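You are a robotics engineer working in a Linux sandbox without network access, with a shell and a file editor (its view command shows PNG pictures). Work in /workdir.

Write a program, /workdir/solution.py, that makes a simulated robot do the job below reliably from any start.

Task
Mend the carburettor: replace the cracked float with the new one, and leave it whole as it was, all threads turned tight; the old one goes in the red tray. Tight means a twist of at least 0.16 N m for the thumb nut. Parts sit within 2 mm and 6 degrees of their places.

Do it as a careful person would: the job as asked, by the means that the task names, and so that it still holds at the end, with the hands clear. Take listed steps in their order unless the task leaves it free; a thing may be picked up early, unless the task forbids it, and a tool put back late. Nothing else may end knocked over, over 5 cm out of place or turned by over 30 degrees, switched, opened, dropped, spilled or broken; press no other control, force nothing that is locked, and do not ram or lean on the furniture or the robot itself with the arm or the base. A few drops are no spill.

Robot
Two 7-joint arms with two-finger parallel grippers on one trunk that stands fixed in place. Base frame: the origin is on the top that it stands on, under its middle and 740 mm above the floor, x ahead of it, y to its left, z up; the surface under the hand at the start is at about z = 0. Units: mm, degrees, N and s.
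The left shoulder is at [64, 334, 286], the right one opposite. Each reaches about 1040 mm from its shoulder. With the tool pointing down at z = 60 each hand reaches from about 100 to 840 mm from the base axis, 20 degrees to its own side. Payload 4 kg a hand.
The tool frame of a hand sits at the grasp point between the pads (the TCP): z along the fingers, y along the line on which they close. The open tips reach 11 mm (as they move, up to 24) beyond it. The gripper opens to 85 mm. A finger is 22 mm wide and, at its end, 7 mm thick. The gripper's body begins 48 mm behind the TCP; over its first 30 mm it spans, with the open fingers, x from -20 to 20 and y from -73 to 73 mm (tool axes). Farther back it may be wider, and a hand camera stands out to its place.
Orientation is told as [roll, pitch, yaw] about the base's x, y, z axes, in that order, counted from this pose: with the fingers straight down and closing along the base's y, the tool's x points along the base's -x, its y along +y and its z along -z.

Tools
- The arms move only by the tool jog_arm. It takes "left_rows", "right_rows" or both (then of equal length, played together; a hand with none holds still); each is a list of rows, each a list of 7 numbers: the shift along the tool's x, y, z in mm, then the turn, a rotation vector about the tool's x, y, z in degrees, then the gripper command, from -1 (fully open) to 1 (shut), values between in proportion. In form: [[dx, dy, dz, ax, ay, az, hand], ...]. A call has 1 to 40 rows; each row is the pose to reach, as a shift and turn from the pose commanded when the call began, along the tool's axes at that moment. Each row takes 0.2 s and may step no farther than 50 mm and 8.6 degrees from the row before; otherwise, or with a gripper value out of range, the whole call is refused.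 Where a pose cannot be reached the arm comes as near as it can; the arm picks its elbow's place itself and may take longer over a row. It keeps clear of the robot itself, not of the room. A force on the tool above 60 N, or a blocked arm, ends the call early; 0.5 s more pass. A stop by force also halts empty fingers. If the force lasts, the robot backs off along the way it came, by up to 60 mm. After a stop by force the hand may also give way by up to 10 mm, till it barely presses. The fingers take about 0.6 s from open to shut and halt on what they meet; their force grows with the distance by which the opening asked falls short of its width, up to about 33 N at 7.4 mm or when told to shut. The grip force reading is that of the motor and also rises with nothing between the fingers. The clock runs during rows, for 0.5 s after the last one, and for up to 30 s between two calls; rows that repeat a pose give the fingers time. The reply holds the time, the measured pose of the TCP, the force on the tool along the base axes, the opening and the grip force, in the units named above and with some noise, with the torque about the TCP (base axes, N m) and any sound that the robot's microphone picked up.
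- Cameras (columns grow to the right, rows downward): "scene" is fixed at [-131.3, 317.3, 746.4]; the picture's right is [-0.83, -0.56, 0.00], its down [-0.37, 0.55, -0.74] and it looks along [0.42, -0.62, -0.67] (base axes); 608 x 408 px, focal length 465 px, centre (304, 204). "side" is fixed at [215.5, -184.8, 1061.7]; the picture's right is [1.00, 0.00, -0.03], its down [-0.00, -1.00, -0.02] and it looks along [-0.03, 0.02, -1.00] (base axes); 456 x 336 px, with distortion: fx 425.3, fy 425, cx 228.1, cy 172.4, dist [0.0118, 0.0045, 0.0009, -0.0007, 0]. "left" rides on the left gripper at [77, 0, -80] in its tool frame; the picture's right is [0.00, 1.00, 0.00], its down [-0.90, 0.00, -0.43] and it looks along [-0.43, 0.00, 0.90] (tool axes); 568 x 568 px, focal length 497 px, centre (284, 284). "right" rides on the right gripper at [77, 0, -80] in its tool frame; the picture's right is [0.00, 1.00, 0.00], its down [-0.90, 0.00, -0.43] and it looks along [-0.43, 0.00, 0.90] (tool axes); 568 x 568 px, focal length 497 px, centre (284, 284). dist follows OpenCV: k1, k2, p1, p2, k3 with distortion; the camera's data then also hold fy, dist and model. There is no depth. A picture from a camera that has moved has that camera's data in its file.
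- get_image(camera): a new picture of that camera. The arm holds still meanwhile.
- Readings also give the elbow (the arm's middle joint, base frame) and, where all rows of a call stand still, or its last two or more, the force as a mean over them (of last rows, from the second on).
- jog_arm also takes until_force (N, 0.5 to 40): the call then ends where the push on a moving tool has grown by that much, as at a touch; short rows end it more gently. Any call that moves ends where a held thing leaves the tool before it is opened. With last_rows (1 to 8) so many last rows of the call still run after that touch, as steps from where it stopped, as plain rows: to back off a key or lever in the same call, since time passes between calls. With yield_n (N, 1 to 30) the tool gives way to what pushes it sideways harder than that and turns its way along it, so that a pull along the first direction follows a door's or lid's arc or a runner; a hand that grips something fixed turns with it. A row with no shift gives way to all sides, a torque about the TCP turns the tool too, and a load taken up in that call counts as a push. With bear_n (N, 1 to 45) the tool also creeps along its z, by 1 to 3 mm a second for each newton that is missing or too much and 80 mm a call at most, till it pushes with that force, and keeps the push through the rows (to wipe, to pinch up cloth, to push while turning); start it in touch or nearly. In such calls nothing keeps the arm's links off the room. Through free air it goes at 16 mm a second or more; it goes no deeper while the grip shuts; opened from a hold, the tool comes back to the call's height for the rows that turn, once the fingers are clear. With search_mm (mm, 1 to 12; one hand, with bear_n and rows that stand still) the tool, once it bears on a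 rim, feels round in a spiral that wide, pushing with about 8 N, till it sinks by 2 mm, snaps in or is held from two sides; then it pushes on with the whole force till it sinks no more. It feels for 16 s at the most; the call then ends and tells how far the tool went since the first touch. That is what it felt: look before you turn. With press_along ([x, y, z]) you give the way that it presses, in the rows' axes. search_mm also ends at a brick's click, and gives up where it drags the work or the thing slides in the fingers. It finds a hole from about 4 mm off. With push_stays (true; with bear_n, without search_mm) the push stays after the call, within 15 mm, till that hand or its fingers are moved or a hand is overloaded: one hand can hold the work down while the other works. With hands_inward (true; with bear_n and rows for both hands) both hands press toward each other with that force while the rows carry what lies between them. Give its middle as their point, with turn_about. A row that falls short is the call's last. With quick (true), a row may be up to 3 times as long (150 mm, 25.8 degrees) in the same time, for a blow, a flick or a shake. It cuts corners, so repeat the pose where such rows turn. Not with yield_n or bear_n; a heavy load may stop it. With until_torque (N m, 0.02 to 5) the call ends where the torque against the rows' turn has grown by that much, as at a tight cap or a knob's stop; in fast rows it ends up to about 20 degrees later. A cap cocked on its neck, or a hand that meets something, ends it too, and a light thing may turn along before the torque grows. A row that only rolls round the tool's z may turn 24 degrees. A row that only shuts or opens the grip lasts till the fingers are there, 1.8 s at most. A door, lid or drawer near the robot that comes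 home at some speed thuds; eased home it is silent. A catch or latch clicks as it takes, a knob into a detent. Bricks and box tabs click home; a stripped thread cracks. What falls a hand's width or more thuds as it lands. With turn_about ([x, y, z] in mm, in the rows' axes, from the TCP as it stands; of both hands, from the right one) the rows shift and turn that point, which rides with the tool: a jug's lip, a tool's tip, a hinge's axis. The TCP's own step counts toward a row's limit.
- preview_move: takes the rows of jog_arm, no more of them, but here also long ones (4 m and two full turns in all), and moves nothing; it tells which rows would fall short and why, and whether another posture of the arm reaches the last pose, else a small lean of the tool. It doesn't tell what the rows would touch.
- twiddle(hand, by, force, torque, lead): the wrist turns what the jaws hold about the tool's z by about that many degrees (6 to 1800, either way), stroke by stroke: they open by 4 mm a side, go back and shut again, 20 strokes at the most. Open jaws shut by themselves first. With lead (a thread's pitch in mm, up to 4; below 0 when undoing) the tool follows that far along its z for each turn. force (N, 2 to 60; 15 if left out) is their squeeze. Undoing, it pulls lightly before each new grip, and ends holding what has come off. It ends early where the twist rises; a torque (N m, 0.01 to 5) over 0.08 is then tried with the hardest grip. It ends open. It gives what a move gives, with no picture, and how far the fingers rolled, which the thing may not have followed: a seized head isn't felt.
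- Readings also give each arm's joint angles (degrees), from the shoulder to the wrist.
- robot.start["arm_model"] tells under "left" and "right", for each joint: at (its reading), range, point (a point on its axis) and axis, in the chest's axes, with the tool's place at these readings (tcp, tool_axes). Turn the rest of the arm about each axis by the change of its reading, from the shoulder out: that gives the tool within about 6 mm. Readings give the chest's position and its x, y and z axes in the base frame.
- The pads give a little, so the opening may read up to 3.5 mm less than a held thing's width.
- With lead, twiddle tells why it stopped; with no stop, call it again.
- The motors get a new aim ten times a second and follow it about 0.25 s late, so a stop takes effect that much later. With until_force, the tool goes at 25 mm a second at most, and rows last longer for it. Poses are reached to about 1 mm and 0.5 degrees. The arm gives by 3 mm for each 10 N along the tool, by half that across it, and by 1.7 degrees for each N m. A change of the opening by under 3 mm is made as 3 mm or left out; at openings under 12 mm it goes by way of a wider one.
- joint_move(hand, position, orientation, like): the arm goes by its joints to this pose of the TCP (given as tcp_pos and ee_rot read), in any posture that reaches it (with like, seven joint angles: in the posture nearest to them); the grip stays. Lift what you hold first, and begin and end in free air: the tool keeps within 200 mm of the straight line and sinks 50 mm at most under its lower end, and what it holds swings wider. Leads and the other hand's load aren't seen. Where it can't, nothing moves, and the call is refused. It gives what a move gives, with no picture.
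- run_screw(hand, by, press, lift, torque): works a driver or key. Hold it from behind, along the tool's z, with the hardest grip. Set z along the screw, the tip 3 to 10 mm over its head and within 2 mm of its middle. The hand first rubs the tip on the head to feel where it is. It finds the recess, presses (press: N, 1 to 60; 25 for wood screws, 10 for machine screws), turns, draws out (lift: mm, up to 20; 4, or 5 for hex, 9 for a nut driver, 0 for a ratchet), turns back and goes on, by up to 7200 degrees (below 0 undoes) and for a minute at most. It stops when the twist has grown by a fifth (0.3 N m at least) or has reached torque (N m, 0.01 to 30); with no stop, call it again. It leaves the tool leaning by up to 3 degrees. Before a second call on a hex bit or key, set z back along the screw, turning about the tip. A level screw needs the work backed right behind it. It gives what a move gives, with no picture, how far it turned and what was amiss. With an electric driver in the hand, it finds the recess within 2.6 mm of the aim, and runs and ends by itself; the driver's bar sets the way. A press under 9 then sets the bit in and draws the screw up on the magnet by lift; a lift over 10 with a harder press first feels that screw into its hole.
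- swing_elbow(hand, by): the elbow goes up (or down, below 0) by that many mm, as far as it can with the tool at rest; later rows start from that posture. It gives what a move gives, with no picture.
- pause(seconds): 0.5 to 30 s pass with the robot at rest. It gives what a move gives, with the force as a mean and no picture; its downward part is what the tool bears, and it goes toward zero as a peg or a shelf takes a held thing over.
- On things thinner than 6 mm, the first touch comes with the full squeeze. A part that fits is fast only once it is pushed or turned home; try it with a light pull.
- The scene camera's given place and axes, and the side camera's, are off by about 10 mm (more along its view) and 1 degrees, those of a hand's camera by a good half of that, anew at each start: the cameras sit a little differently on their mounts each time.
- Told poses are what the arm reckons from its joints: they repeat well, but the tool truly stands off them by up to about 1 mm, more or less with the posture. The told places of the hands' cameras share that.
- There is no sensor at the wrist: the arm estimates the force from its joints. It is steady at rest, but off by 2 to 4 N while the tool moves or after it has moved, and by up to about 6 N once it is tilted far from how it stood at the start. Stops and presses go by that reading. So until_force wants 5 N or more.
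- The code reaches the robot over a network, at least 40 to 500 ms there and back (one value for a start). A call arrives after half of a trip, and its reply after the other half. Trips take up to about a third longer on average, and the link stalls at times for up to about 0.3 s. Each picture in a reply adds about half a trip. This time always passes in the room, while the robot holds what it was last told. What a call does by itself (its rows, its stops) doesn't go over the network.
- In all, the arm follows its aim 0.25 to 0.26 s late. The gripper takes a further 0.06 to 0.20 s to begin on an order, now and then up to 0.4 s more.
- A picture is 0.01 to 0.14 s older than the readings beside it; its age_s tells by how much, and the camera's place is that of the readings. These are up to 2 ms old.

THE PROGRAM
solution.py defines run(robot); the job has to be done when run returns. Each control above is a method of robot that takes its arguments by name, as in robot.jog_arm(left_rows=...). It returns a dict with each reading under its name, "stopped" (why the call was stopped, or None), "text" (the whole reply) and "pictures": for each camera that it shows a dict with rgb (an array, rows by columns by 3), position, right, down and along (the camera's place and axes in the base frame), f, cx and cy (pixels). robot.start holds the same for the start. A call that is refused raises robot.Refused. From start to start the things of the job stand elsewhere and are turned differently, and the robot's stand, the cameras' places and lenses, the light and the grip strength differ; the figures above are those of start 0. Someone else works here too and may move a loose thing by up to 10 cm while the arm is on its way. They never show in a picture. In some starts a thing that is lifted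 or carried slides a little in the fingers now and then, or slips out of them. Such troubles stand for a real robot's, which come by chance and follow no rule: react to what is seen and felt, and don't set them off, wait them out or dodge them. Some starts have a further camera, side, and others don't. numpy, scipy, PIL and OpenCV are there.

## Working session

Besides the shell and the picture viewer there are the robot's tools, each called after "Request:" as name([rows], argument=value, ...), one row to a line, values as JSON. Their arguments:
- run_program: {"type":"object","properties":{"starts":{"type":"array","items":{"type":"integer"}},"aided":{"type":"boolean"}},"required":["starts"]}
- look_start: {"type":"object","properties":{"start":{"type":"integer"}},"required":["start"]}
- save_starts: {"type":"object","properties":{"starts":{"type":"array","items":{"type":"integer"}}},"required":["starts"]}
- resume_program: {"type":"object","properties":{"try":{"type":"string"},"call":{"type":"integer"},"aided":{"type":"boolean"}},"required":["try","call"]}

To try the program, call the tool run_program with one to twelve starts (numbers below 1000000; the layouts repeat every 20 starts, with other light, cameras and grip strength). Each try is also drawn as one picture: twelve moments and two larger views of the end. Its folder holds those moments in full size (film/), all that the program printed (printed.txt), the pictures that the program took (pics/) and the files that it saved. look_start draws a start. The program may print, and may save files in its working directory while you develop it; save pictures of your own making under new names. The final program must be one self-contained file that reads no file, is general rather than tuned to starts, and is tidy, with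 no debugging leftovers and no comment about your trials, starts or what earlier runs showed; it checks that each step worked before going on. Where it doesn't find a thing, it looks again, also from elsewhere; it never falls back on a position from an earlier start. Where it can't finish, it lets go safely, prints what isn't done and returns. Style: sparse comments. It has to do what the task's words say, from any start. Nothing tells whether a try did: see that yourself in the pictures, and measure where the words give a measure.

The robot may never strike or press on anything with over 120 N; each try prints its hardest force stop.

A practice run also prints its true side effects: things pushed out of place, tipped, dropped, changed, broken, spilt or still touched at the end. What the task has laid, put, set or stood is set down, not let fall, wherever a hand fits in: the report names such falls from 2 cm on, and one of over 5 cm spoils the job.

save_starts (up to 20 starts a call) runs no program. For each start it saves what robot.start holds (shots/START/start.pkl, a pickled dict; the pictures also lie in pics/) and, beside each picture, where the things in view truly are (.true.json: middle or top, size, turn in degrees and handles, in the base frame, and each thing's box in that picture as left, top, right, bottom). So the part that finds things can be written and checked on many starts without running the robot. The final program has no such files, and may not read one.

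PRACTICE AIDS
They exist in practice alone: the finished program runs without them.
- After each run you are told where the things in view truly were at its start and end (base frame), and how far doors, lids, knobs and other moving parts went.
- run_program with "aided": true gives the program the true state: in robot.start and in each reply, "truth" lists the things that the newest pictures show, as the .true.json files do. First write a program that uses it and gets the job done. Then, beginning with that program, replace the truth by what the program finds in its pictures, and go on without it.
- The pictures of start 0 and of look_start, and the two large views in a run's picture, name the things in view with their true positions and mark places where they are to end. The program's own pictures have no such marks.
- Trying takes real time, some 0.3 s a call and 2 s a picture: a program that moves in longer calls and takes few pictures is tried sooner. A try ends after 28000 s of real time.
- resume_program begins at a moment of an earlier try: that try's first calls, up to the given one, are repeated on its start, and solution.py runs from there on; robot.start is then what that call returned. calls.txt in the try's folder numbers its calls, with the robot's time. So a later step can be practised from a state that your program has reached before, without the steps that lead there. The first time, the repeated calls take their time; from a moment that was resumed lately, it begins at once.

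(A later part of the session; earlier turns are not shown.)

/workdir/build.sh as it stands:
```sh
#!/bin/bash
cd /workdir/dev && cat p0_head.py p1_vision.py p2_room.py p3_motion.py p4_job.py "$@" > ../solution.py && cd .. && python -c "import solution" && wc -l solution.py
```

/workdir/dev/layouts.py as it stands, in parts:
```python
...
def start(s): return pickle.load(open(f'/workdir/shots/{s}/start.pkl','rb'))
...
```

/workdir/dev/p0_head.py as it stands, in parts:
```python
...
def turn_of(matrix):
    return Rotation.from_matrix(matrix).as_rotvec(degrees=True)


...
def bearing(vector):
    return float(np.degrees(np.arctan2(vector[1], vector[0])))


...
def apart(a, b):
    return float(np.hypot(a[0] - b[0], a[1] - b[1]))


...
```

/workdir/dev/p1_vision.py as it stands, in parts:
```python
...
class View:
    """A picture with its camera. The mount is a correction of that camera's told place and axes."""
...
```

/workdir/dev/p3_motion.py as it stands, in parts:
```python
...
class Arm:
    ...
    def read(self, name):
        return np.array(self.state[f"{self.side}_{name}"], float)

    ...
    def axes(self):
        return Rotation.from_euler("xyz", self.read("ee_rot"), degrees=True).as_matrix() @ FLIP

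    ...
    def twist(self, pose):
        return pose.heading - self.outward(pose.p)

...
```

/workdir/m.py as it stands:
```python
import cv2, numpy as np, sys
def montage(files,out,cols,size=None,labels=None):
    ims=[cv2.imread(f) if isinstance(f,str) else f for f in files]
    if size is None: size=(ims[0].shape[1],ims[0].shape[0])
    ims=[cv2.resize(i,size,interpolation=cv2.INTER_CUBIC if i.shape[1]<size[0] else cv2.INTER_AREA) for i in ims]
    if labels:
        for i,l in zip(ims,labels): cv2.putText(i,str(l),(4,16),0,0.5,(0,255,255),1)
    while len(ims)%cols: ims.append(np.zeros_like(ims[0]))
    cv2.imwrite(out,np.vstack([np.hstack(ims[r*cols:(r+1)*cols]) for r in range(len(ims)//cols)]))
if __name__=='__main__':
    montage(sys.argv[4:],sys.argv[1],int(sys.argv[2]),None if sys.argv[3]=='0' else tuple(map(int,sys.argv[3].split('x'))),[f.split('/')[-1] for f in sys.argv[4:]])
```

```bash
cd /workdir && tail -n +331 dev/p4_job.py; cat dev/spy.py; cat dev/lib.py
```

```text
    def in_hand(self, part):
        """The held part as the camera sees it; None if it has tipped or slid too far in the fingers."""
        view, arm, kind = self.look(), self.arm, part.kind
        top, axes = arm.p + arm.axes @ part.hold.offset, arm.axes @ part.hold.turn
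        free = view.locate(kind, top, axes, lattice(10, 0.5, arm.axes[:, 0], arm.axes[:, 2]), [*FREE, [0, 0, 0, *arm.axes[:, 1]]])
        slide = free.top[2] - top[2]
        flat = view.locate(kind, top + UP * slide * (abs(slide) > 1.2), axes, lattice(5, 0.5), FLAT)
        tipped = np.linalg.norm(turn_of(free.axes @ flat.axes.T)) > 4 and free.support > flat.support
        return None if flat.support < 0.42 or tipped or abs(slide) > 6 else flat

    # ------------------------------------------------------------ taking

    def bring(self, part, put):
        for _ in range(14):
            try:
                if self.take(part) and put(part):
                    return
            except Slipped:
                self.held = None
                self.arm.open_to(part.kind.opening)
                self.find(part, self.arm.p)
                if put == self.lay_aside and part.foot[2] < 20:
                    return
        raise Trouble(f"the {part.name} could not be brought to its place")

    def grip_pose(self, part, refused):
        """How to take a part: for one that has fallen over, so that it can be turned back."""
        def worth(pose):
            hold = part.held_at(pose)
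            blocked = sum(np.linalg.norm(turn_of(pose.axes.T @ other.axes)) < 25 for other in refused)
            return 2 * abs(part.righting(hold) - hold.pitch) - 100 * blocked

        if part.on_seat:
            return Pose(part.top + UP * part.kind.grip, part.seat.heading)
        pose = self.roomiest(PADS, self.pads_place(part), part.kind.opening, part, worth)
        if pose is None:
            raise Trouble(f"there is no room to grip the {part.name}")
        return pose

    def pads_place(self, part):
        return part.foot + UP * (part.kind.height + part.kind.grip) - PADS

    def realigned(self, grip, part):
        turn = 0.0 if part.line is None else wrap(part.line - grip.heading, 180)
        return aimed(PADS, self.pads_place(part), grip.heading + turn, grip.pitch)

    def reach(self, part):
        """Bring the open fingers round a part, looking again on the way."""
        arm, refused = self.arm, []
        if arm.opening != part.kind.opening:
            if apart(arm.p, self.carb) < 70:
                arm.move(arm.pose.level(max(arm.pose.p[2], 170)))
            arm.open_to(part.kind.opening)
        if part.top is None or not part.upright:
            self.find(part, self.carb if part.top is None else part.top)
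        for _ in range(6):
            grip = self.grip_pose(part, refused)
            self.travel(grip.shifted(UP * HOVER))
            if part.upright and not self.measure(part, 5 if part.on_seat else 14):
                self.find(part, part.top)
                continue
            grip = self.realigned(grip, part)
            arm.move(grip.shifted(UP * HOVER))
            if arm.feel(grip.p[2], 10):
                if part.upright and abs(grip.pitch) < 1 and self.measure(part, 4):
                    arm.move(self.realigned(grip, part))
                return arm.settle()
            arm.move(grip.shifted(UP * HOVER))
            refused.append(grip)
            if not part.upright:
                self.find(part, part.top)
        raise Trouble(f"the fingers do not get round the {part.name}")

    def take(self, part):
        arm, kind = self.arm, part.kind
        self.reach(part)
        if part.seat_yaw is None and part.on_seat:
            part.seat, part.seat_yaw = Pose(part.top, arm.pose.heading), bearing(part.axes[:, 0])
            if part is self.old:
                self.new.seat, self.new.seat_yaw = self.ring.seat.level(kind.seat), 0.0
        if kind is NUT and part.on_seat:
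            self.unscrew(part)
        else:
            part.hold = part.held_at(arm.pose._replace(p=arm.p))
            if not arm.shut(kind):
                return False
        if part.on_seat and not arm.feel(kind.seat + kind.grip + kind.lead + 6, 18):
            arm.feel(part.top[2] + kind.grip, 8)
            arm.open_to(kind.opening)
            return False
        self.held, part.top = part, None
        return True

    def unscrew(self, nut):
        """Undo the nut stroke by stroke, till a light pull lifts it."""
        arm = self.arm
        nut.hold = Hold(UP * NUT.grip, FLIP, 0.0)
        for _ in range(26):
            arm.roll(STROKE, arm.pose.p[2] - nut.top[2] - NUT.grip)
            if not arm.shut(NUT):
                break
            arm.roll(-STROKE, -STROKE / 360)
            if nut.top[2] > NUT.seat + 4 and arm.feel(arm.pose.p[2] + 7, 7):
                return
            arm.open_to(NUT.opening)
            if not self.gauge(nut):
                nut.top = nut.top + UP * STROKE / 360
        raise Trouble(f"the {nut.name} does not come off")

    # ------------------------------------------------------------ putting down

    def resting(self, part, pose, floor):
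        """The pose lowered till the held part, or else the fingertips, would touch the floor."""
        drop = part.kind.below(pose.axes @ part.hold.turn) - pose.axes[2] @ part.hold.offset
        return pose.level(floor + max(drop, 24))

    def set_down(self, part, pose, floor):
        """Lower the held part till it stands, and let go; False if it meets something higher up."""
        arm, kind, rest = self.arm, part.kind, self.resting(part, pose, floor)
        arm.feel(rest.p[2] - 6, 6)
        down = arm.p[2] < rest.p[2] + 13
        if down:
            arm.open_to(kind.opening)
            self.held, part.top, part.axes = None, arm.p + arm.axes @ part.hold.offset, arm.axes @ part.hold.turn
            if abs(pose.pitch - part.hold.level) < 30:
                part.stand(at(part.top, floor + kind.height), bearing(part.axes[:, 0]))
        arm.move(rest.shifted(UP * HOVER))
        return down

    def lay_aside(self, part):
        """Set the held part on a free stretch of table, turning it back if it had fallen over."""
        arm, kind, hand = self.arm, part.kind, hand_balls(part.kind.opening)
        pitch = part.righting(part.hold)
        needed = {0.0, pitch, *(kind.pitches if abs(pitch - part.hold.level) >= 30 else ())}
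        places, refused = self.room.bare[self.room.gap(self.room.bare) > kind.extent + 35], []
        places = places[np.argsort(np.linalg.norm(places - self.carb, axis=1))]
        for place, twist in itertools.product(places, (90, -90, 0) if any(needed) else (0,)):
            heading, target = arm.outward(place) + twist, at(place, kind.height + kind.grip) - PADS
            poses = (aimed(PADS, target, heading, angle) for angle in needed)
            if any(apart(place, other) < 70 for other in refused) or not arm.reaches(Pose(at(place, 190), heading)):
                continue
            if all(arm.reaches(q) and arm.reaches(q.shifted(UP * HOVER)) and self.room.leeway(arm.body(q, hand)) > 20 for q in poses):
                pose = self.resting(part, aimed(PADS, target, heading, pitch), 0.0)
                self.travel(pose.shifted(UP * HOVER))
                if self.set_down(part, pose, 0.0):
                    if part.upright and (abs(pitch - part.hold.pitch) > 5 or not self.measure(part, 14)):
                        self.find(part, part.top)
                    return True
                refused.append(place)
        raise Trouble(f"there is no free place for the {part.name}")

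    def lay_in_tray(self, part):
        kind = part.kind
        if not self.room.tray:
            self.find_tray()
        for _ in range(5):
            place = self.room.tray.place
            pose = self.roomiest(PADS, at(place, TRAY_FLOOR + kind.height + kind.grip) - PADS, kind.opening)
            if pose is None:
                raise Trouble("there is no room at the tray")
            if abs(part.hold.level) > 2:
                return not self.lay_aside(part)
            self.travel(pose.shifted(UP * (HOVER + 10)))
            if not self.see_tray(self.look(), place):
                self.find_tray()
            elif apart(place, self.room.tray.place) < 7 and self.set_down(part, pose, TRAY_FLOOR):
                return self.in_tray(part)
        raise Trouble("the float could not be lowered into the tray")

    def in_tray(self, part):
        self.travel(self.arm.pose.level(130))
        if not self.see_tray(self.look(), self.room.tray.place):
            self.find_tray()
        if not (part.upright and self.measure(part, 16)):
            self.find(part, part.top)
        inside = abs((part.top - self.room.tray.place) @ spin(UP * self.room.tray.yaw))[:2]
        return part.upright and bool(np.all(inside < np.array(TRAY[:2]) / 2 - 12))

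    # ------------------------------------------------------------ fitting

    def fit(self, part):
        """Lower the held part onto its post or stud; False if it has to be taken again."""
        arm, kind = self.arm, part.kind
        above = kind.seat + kind.grip + kind.lead + 20
        if abs(part.hold.level) < 2 and abs(part.hold.pitch) < 2:
            self.travel(part.seat.level(above))
            for nudge in NUDGES:
                seen = self.in_hand(part)
                if seen is None:
                    break
                turn = wrap(part.seat_yaw - bearing(seen.axes[:, 0]), 180) if kind is COVER else 0.0
                home = Pose(part.seat.p - spin(UP * turn) @ (seen.top - arm.p) + nudge, arm.pose.heading + turn)
                clear = home.p[2] + kind.lead + 3
                arm.move(home.level(max(arm.pose.p[2], clear)))
                if not arm.feel(clear, 8):
                    break
                arm.settle()
                arm.feel(home.p[2] - 2, 10)
                if kind is NUT and arm.p[2] < home.p[2] + kind.lead - 1.3 and self.start_thread():
                    return self.run_down(part, arm.p[2] - home.p[2])
                if kind is not NUT and arm.p[2] < home.p[2] + 3:
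                    return self.leave_seated(part)
                arm.feel(clear, 18)
                arm.move(Pose(at(home.p, clear), part.seat.heading))
            arm.feel(above, 18)
        return not self.lay_aside(part)

    def leave_seated(self, part):
        self.arm.open_to(part.kind.opening)
        self.held = None
        part.stand(part.seat.p, part.seat_yaw)
        self.arm.move(self.arm.pose.shifted(UP * 25))
        return self.measure(part, 4) and apart(part.top, part.seat.p) < 2

    def start_thread(self):
        """Turn the nut onto its stud, and try it with a light pull."""
        arm = self.arm
        arm.move(arm.pose.shifted(-0.7 * UP))
        arm.roll(STROKE, STROKE / 360)
        return not arm.feel(arm.pose.p[2] + 6, 7)

    def run_down(self, nut, height):
        """Screw the nut on from this height over its seat, till it has stopped sinking."""
        arm, seated = self.arm, 0
        self.held = None
        nut.stand(nut.seat.p + UP * height)
        for _ in range(24):
            arm.open_to(NUT.opening)
            arm.roll(-STROKE)
            if not self.gauge(nut):
                nut.top = at(nut.top, max(nut.top[2] - STROKE / 360, NUT.seat))
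            seated += nut.top[2] < NUT.seat + 0.6
            if seated == 3:
                return True
            arm.move(nut.seat.level(nut.top[2] + NUT.grip))
            if not arm.shut(NUT):
                break
            arm.roll(STROKE, min(STROKE / 360, nut.top[2] - NUT.seat))
        raise Trouble(f"the {nut.name} does not go down its stud")

    def tighten(self, nut):
        arm = self.arm
        for _ in range(4):
            self.reach(nut)
            arm.call("twiddle", hand=arm.side, by=120, force=20, lead=1.0, torque=TIGHT)
            tight = "rose to the torque" in arm.state["text"]
            arm.sync()
            arm.move(nut.seat.level(NUT.seat + NUT.grip))
            if tight and self.gauge(nut) and nut.top[2] < NUT.seat + 1.2:
                return
        raise Trouble(f"the {nut.name} does not come tight")

    def withdraw(self):
        """Set down what is still held, and lift the open hand clear."""
        arm = self.arm
        if self.held:
            with suppress(Trouble, Slipped, self.robot.Refused):
                self.lay_aside(self.held)
        if arm.load:
            with suppress(Slipped):
                arm.feel(arm.load.height + arm.load.grip - 3, 6)
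            arm.open_to(min(arm.width + 14, 85))
        arm.move(arm.pose.shifted(UP * HOVER), arm.leaning(at(arm.p, max(arm.p[2] + HOVER, 300)), arm.twist(arm.pose)))


def run(robot):
    job = Job(robot)
    steps = list(job.steps())
    try:
        while steps:
            steps[0][1]()
            steps.pop(0)
        print("The float is replaced and both nuts are tight.")
    except (Trouble, Slipped, robot.Refused) as trouble:
        print(f"Stopped: {trouble}. Not done: " + "; ".join(name for name, _ in steps))
    if job.arm:
        job.withdraw()


import pickle as _pickle, time as _time, traceback as _tb
_lines = []; _print = print; _S = {}
np.set_printoptions(precision=1, suppress=True, linewidth=220)
def note(*a, loud=False):
    spy = _S['spy']; l = f"{len(spy.log):4d} {spy.last['t']:6.1f} " + '  ' * _S.get('depth', 0) + ' '.join(str(x) for x in a); _lines.append(l)
    if loud: _print(l[:260])
def extra(o):
    known = ('left_', 'right_', 'chest', 't:', 'right joints allow', 'left joints allow')
    return ' | '.join(l for l in o['text'].split('\n') if l and not l.startswith(known))
class Spy:
    def __init__(s, robot):
        s._r = robot; s.start = robot.start; s.Refused = robot.Refused; s.log = []; s.last = robot.start; s.tag = ''; s.truth = robot.start.get('truth'); s.hook = None
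    def __getattr__(s, name):
        def f(**kw):
            if s.hook: kw = s.hook(name, kw) or kw
            o = getattr(s._r, name)(**kw)
            if name not in ('get_image', 'preview_move'): s.last = o
            if o.get('truth') is not None: s.truth = o['truth']
            s.log.append(dict(n=len(s.log) + 1, call=name, kw=kw, tag=s.tag, out={k: v for k, v in o.items() if k != 'pictures'}))
            x = extra(o)
            if name != 'get_image' and x and 'as much as was asked' not in x: note('!', name, x[:400], loud=name != 'twiddle' or 'rose to the torque' not in x)
            return o
        return f
_TN = {'first nut': 'thumb nut', 'second nut': 'thumb nut', 'cover': 'float chamber cover'}
def _true(part, near=None):
    c = [t for t in _S['spy'].truth or [] if t['name'] == _TN.get(part.name, part.name) and 'centre' in t]
    near = part.top if near is None else near
    if not c or near is None: return ''
    t = min(c, key=lambda t: apart(t['centre'], near)); return f"true {t['centre']} yaw {t['yaw']} tilt {t['tilt']}"
def _fmt(x):
    if isinstance(x, Part): return x.name
    if isinstance(x, Kind): return 'kind'
    if isinstance(x, View): return 'view'
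    if isinstance(x, Pose): return f'P{x.p} h{x.heading:.0f} l{x.lean:.0f}'
    if isinstance(x, Fit): return f'F{x.top} s{x.support:.2f}'
    if isinstance(x, Match): return f'M{x.place} y{x.yaw:.0f} s{x.score:.2f}'
    if isinstance(x, float): return f'{x:.1f}'
    if callable(x): return x.__name__
    return str(x)
_fits = []
_refine = View.refine
def _spy_refine(s, kind, top, axes, freedoms):
    f = _refine(s, kind, top, axes, freedoms); _fits.append(f)
    _S['refs'].append(dict(n=len(_S['spy'].log), kind=[k for k in ('NUT', 'COVER', 'RING', 'NEW_FLOAT', 'OLD_FLOAT') if globals()[k] is kind][0], tag=_S['spy'].tag, top=f.top, axes=f.axes, support=f.support, dof=len(freedoms)))
    return f
View.refine = _spy_refine
_LOUD = {'find', 'find_tray_again'}
def _wrap(cls, name, enter=False):
    g = getattr(cls, name)
    def f(s, *a, **kw):
        spy = _S['spy']; args = ' '.join(_fmt(x) for x in a); old = spy.tag
        if cls is Job: spy.tag = old + '/' + name
        if enter: note('>', name, args); _S['depth'] = _S.get('depth', 0) + 1
        k = len(_fits)
        try: r = g(s, *a, **kw)
        except Exception as e:
            if enter: _S['depth'] -= 1
            note('x', name, args, repr(e), loud=name in ('take', 'fit', 'lay_aside', 'lay_in_tray')); raise
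        finally: spy.tag = old
        if enter: _S['depth'] -= 1
        arm = s if cls is Arm else s.arm; more = ''
        if name in ('measure', 'gauge'): more = f"top {a[0].top} yaw {a[0].yaw:.1f} s{max(x.support for x in _fits[k:]):.2f} {_true(a[0])}"
        if name == 'in_hand':
            exp = arm.p + arm.axes @ a[0].hold[0]; fr, fl = _fits[-2:]
            more = f"free {(fr.top - exp) @ arm.axes} pitch {turn_of(fr.axes @ (arm.axes @ a[0].hold[1]).T) @ arm.axes[:, 1]:.1f} s{fr.support:.2f} flat {(fl.top - exp) @ arm.axes} s{fl.support:.2f} off {a[0].hold[0]} {_true(a[0], exp)}"
        if name == 'see_tray': more = f"{_fmt(s.tray)} true {[(t['centre'], t['yaw']) for t in spy.truth or [] if t['name'] == 'red tray' and 'centre' in t][:1]}"
        if name == 'calibrate': more = f"mount {s.mount} carb {s.carb} shift {s.scene_shift} leaflet {_fmt(s.room.leaflet)} bare {0 if s.bare is None else len(s.bare)} {arm.side}"; _S['cal'] = dict(mount=s.mount, table=s.table, shift=s.scene_shift, side=arm.side, bare=s.bare, leaflet=tuple(s.room.leaflet or ()))
        if cls is Arm or name == 'travel': more = f"at {arm.p} err {arm.p - arm.pose.p} tw {arm.twist(arm.pose):.0f} w {arm.width} F {arm.read('wrist_force')} g {arm.read('finger_force')} E {np.round(arm.read('elbow'))}"
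        bad = r is False and name in ('measure', 'gauge', 'take', 'fit', 'shut', 'see_tray', 'set_down', 'calibrate', 'start_thread', 'leave_seated', 'in_tray') or name == 'in_hand' and r is None
        note('<' if enter else '.', name, args, '->', _fmt(r), more, loud=bad)
        return r
    setattr(cls, name, f)
for _n in ('feel', 'settle', 'shut'): _wrap(Arm, _n)
for _n in ('travel', 'measure', 'gauge', 'in_hand', 'see_tray', 'start_thread', 'leave_seated', 'in_tray', 'set_down'): _wrap(Job, _n)
for _n in ('calibrate', 'bring', 'take', 'find', 'find_tray', 'lay_aside', 'lay_in_tray', 'fit', 'tighten', 'withdraw'): _wrap(Job, _n, True)
_run = run
def _hook(spy): return None
def run(robot):
    spy = _S['spy'] = Spy(robot); _S['refs'] = []; spy.hook = _hook(spy); t0 = _time.process_time()
    try: _run(spy)
    except Exception: _print(_tb.format_exc()[-1500:])
    finally:
        _print('calls', len(spy.log), 't', spy.last['t'], 'cpu', round(_time.process_time() - t0))
        _pickle.dump(dict(start={k: v for k, v in spy.start.items() if k != 'pictures'}, log=spy.log, refs=_S['refs'], cal=_S.get('cal')), open('log.pkl', 'wb')); open('notes.txt', 'w').write('\n'.join(_lines) + '\n')
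import sys; sys.path[:0]=['/workdir','/workdir/dev']
import pickle, glob, json, os
exec(''.join(open(f'/workdir/dev/{f}.py').read() for f in ('p0_head','p1_vision','p2_room','p3_motion','p4_job')))
from m import montage
np.set_printoptions(precision=2,suppress=True,linewidth=220)
KINDS={k:globals()[k] for k in ('NUT','COVER','RING','NEW_FLOAT','OLD_FLOAT')}
def loadpic(png):
    d=json.load(open(png.replace('.png','.json'))); d['rgb']=cv2.imread(png)[...,::-1].copy(); return d
class Run:
        s.path=path; s.D=pickle.load(open(f'{path}/log.pkl','rb')); s.cal=s.D.get('cal')
        files=sorted((f for f in glob.glob(f'{path}/pics/*.png') if not os.path.basename(f).startswith('000')),key=lambda f:int(os.path.basename(f).split('_')[0]))
        ns=[e['n'] for e in s.D['log'] if e['call']=='get_image']; s.file=dict(zip(ns,files))
    def view(s,n): return View(loadpic(s.file[n]),s.cal['mount'],s.cal['table'])
    def best(s,kind,tags=('measure',)):
        out={}
        for r in s.D['refs']:
            if r['kind']==kind and r['tag'].split('/')[-1] in tags and r['n'] in s.file and (r['n'] not in out or r['support']>out[r['n']]['support']): out[r['n']]=r
        return list(out.values())
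def overlay(v,kind,top,axes,half=None,size=420):
    pts,_=kind.outline(top,axes,v.eye); px=v.project(top+pts@axes.T); c=(px.max(0)+px.min(0))/2; half=half or np.ptp(px,axis=0).max()/2*1.3
    k=size/2/half; M=np.array([[k,0,size/2-k*c[0]],[0,k,size/2-k*c[1]]])
    im=cv2.warpAffine(np.clip(v.rgb[...,::-1],0,255).astype(np.uint8),M,(size,size),flags=cv2.INTER_CUBIC)
    for p in px: cv2.circle(im,tuple(np.round((M@[*p,1])*8).astype(int)),7,(255,0,255),-1,cv2.LINE_AA,3)
    return im
```

```bash
cd /workdir && cat > dev/spy.py <<'EOF'


import pickle as _pickle, time as _time, traceback as _tb
_lines = []; _print = print; _S = {}
np.set_printoptions(precision=1, suppress=True, linewidth=220)
def note(*a, loud=False):
    spy = _S['spy']; l = f"{len(spy.log):4d} {spy.last['t']:6.1f} " + '  ' * _S.get('depth', 0) + ' '.join(str(x) for x in a); _lines.append(l)
    if loud: _print(l[:200])
def extra(o):
    known = ('left_', 'right_', 'chest', 't:', 'right joints allow', 'left joints allow')
    return ' | '.join(l for l in o['text'].split('\n') if l and not l.startswith(known))
class Spy:
    def __init__(s, robot):
        s._r = robot; s.start = robot.start; s.Refused = robot.Refused; s.log = []; s.last = robot.start; s.tag = ''; s.truth = robot.start.get('truth'); s.hook = None
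    def __getattr__(s, name):
        def f(**kw):
            if s.hook: kw = s.hook(name, kw) or kw
            o = getattr(s._r, name)(**kw)
            if name not in ('get_image', 'preview_move'): s.last = o
            if o.get('truth') is not None: s.truth = o['truth']
            s.log.append(dict(n=len(s.log) + 1, call=name, kw=kw, tag=s.tag, out={k: v for k, v in o.items() if k != 'pictures'}))
            x = extra(o)
            if name != 'get_image' and x and 'as much as was asked' not in x: note('!', name, x[:400], loud=name != 'twiddle' or 'rose to the torque' not in x)
            return o
        return f
_TN = {'first nut': 'thumb nut', 'second nut': 'thumb nut', 'cover': 'float chamber cover'}
def _true(part, near=None):
    c = [t for t in _S['spy'].truth or [] if t['name'] == _TN.get(part.name, part.name) and 'centre' in t]
    near = part.top if near is None else near
    if not c or near is None: return ''
    t = min(c, key=lambda t: apart(t['centre'], near)); return f"true {t['centre']} yaw {t['yaw']} tilt {t['tilt']}"
def _tilt(axes): return np.degrees(np.arccos(np.clip(axes[2, 2], -1, 1)))
def _fmt(x):
    if isinstance(x, Part): return x.name
    if isinstance(x, Kind): return 'kind'
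    if isinstance(x, View): return 'view'
    if isinstance(x, Pose): return f'P{x.p} h{x.heading:.0f} l{np.linalg.norm(x.lean):.0f} p{x.pitch:.0f}'
    if isinstance(x, Fit): return f'F{x.top} t{_tilt(x.axes):.0f} s{x.support:.2f}'
    if isinstance(x, Match): return f'M{x.place} y{x.yaw:.0f} s{x.score:.2f}'
    if isinstance(x, float): return f'{x:.1f}'
    if isinstance(x, list): return f'[{len(x)}]'
    if callable(x): return x.__name__
    return str(x)
_fits = []
_refine = View.refine
def _spy_refine(s, kind, top, axes, freedoms):
    f = _refine(s, kind, top, axes, freedoms); _fits.append(f)
    _S['refs'].append(dict(n=len(_S['spy'].log), kind=[k for k in ('NUT', 'COVER', 'RING', 'NEW_FLOAT', 'OLD_FLOAT') if globals()[k] is kind][0], tag=_S['spy'].tag, top=f.top, axes=f.axes, support=f.support, dof=len(freedoms)))
    return f
View.refine = _spy_refine
_recognise = View.recognise
def _spy_recognise(s, kind, foot):
    f = _recognise(s, kind, foot); note('. recognise', foot, _fmt(f)); return f
View.recognise = _spy_recognise
def _wrap(cls, name, enter=False):
    g = getattr(cls, name)
    def f(s, *a, **kw):
        spy = _S['spy']; args = ' '.join(_fmt(x) for x in a); old = spy.tag
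        if cls is Job: spy.tag = old + '/' + name; _S['job'] = s
        if enter: note('>', name, args); _S['depth'] = _S.get('depth', 0) + 1
        k = len(_fits)
        try: r = g(s, *a, **kw)
        except Exception as e:
            if enter: _S['depth'] -= 1
            note('x', name, args, repr(e), loud=name in ('take', 'fit', 'lay_aside', 'lay_in_tray')); raise
        finally: spy.tag = old
        if enter: _S['depth'] -= 1
        arm = s if cls is Arm else s.arm; more = ''
        if name in ('measure', 'gauge'): more = f"top {a[0].top} yaw {bearing(a[0].axes[:, 0]):.1f} s{max(x.support for x in _fits[k:]):.2f} {_true(a[0])}"
        if name == 'find': more = f"top {a[0].top} tilt {_tilt(a[0].axes):.0f} line {a[0].line} {_true(a[0])}"
        if name == 'in_hand':
            exp = arm.p + arm.axes @ a[0].hold[0]; fr, fl = _fits[-2:]
            more = f"free {(fr.top - exp) @ arm.axes} pitch {turn_of(fr.axes @ (arm.axes @ a[0].hold[1]).T) @ arm.axes[:, 1]:.1f} s{fr.support:.2f} flat {(fl.top - exp) @ arm.axes} s{fl.support:.2f} off {a[0].hold[0]} {_true(a[0], exp)}"
        if name == 'see_tray': more = f"{_fmt(s.room.tray)} true {[(t['centre'], t['yaw']) for t in spy.truth or [] if t['name'] == 'red tray' and 'centre' in t][:1]}"
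        if name == 'chart':
            more = f"mount {s.mount} carb {s.carb} shift {s.scene_shift} leaflet {_fmt(s.room.leaflet)} bare {len(s.room.bare)} {arm.side} tray {_fmt(s.room.tray)} new {s.new.top}"
            _S['cal'] = dict(mount=s.mount, table=s.table, shift=s.scene_shift, side=arm.side, bare=s.room.bare, leaflet=tuple(s.room.leaflet or ()), carb=tuple(a[0]))
        if cls is Arm or name == 'travel': more = f"at {arm.p} err {arm.p - arm.pose.p} tw {arm.twist(arm.pose):.0f} w {arm.width} F {arm.read('wrist_force')} g {arm.read('finger_force')} E {np.round(arm.read('elbow'))}"
        bad = r is False and name in ('measure', 'gauge', 'take', 'fit', 'shut', 'see_tray', 'set_down', 'calibrate', 'start_thread', 'leave_seated', 'in_tray') or name == 'in_hand' and r is None
        note('<' if enter else '.', name, args, '->', _fmt(r), more, loud=bad or name == 'find')
        return r
    setattr(cls, name, f)
for _n in ('feel', 'settle', 'shut'): _wrap(Arm, _n)
for _n in ('travel', 'measure', 'gauge', 'in_hand', 'see_tray', 'start_thread', 'leave_seated', 'in_tray', 'set_down', 'chart'): _wrap(Job, _n)
for _n in ('calibrate', 'bring', 'take', 'find', 'find_tray', 'lay_aside', 'lay_in_tray', 'fit', 'tighten', 'withdraw'): _wrap(Job, _n, True)
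_run = run
def _hook(spy): return None
def run(robot):
    spy = _S['spy'] = Spy(robot); _S['refs'] = []; spy.hook = _hook(spy); t0 = _time.process_time()
    try: _run(spy)
    except Exception: _print(_tb.format_exc()[-1500:])
    finally:
        _print('calls', len(spy.log), 't', spy.last['t'], 'cpu', round(_time.process_time() - t0))
        _pickle.dump(dict(start={k: v for k, v in spy.start.items() if k != 'pictures'}, log=spy.log, refs=_S['refs'], cal=_S.get('cal')), open('log.pkl', 'wb')); open('notes.txt', 'w').write('\n'.join(_lines) + '\n')
EOF
./build.sh spy.py; ls dev runs; cat dev/layouts.py | head -40
```

```text
1305 solution.py
dev:
base.py
base2.py
cam.py
data.py
dbg.py
e1.py
e2.py
e3.py
e4.py
e5.py
e6.py
e7.py
e8.py
e9.py
layouts.py
lib.py
old
p0_head.py
p1_vision.py
p2_room.py
p3_motion.py
p4_job.py
spy.py
t_cal.py
t_coarse.py
t_col.py
t_dim.py
t_first.py
t_hand.py
t_leaf.py
t_rims.py
x_ctx.pkl
x_drop.py
x_kin.py

runs:
002_start0
003_start0
004_start0
005_start0
006_start0
007_start0
008_start0
009_start0
010_start0
011_start0
012_start14
012_start3
012_start4
012_start6
013_start21
013_start22
013_start25
013_start27
013_start28
013_start29
013_start30
013_start31
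013_start33
013_start35
013_start38
013_start39
014_start0
014_start14
014_start4
015_start0
015_start1
015_start10
015_start11
015_start13
015_start2
015_start3
015_start4
015_start5
015_start6
015_start7
015_start9
016_start4
017_start4
018_start19
import json,glob,pickle,numpy as np
def layout(s):
    T={}
    for f in glob.glob(f'/workdir/shots/{s}/pics/*.true.json'):
        for t in json.load(open(f))['things']:
            t.setdefault('centre',t.get('top')); T.setdefault(t['name'],t)
    return T
def start(s): return pickle.load(open(f'/workdir/shots/{s}/start.pkl','rb'))
if __name__=='__main__':
  for s in range(20):
    T=layout(s); S=start(s)
    d=lambda n:[int(np.hypot(T[n]['centre'][0]-60,T[n]['centre'][1]-y)) for y in (330,-330)]
    c=lambda n:[int(v) for v in T[n]['centre'][:2]]
    print(s,'carb',c('float chamber cover'),T['float chamber cover']['yaw'],d('float chamber cover'),'fl',c('new float'),d('new float'),'tray',c('red tray'),T['red tray']['yaw'],d('red tray'),'leaf',c('leaflet'),T['leaflet']['yaw'],'L',np.round(S['left_tcp_pos']).astype(int).tolist(),'R',np.round(S['right_tcp_pos']).astype(int).tolist(), list(S['pictures']))
```

Request:
run_program(starts=[3], aided=true)

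```text
start 3: the program ran to its end; ended at 1153 s after 572 calls; force stops 0; side effects: none; picture: runs/019_start3/film.png
truly, at the start (base frame, mm): new float middle [126.0, 51.0, 9.0], turned 130.0 degrees; float chamber cover middle [270.0, -100.0, 104.0], turned -90.0 degrees; thumb nut middle [270.0, -62.0, 127.0], turned -90.0 degrees; thumb nut middle [270.0, -138.0, 127.0], turned -90.0 degrees; red tray top [214.0, -349.0, 4.0], turned -113.0 degrees; leaflet middle [511.0, -204.0, 133.0], turned -90.0 degrees; red tray middle [214.0, -349.0, 14.0], turned -113.0 degrees
truly, at the end (base frame, mm): new float middle [270.0, -99.0, 93.0], turned 155.0 degrees; float chamber cover middle [270.0, -99.0, 104.0], turned -90.0 degrees; thumb nut middle [270.0, -62.0, 127.0], turned 43.0 degrees; thumb nut middle [270.0, -138.0, 127.0], turned 44.0 degrees; cracked float middle [218.0, -346.0, 13.0], turned -36.0 degrees; red tray top [214.0, -349.0, 4.0], turned -113.0 degrees; leaflet middle [511.0, -204.0, 133.0], turned -90.0 degrees; red tray middle [214.0, -349.0, 14.0], turned -113.0 degrees
 554 1116.3   ! twiddle fingers rolled: 120.0 | strokes: 2
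The float is replaced and both nuts are tight.
calls 572 t 1152.4 cpu 10
```

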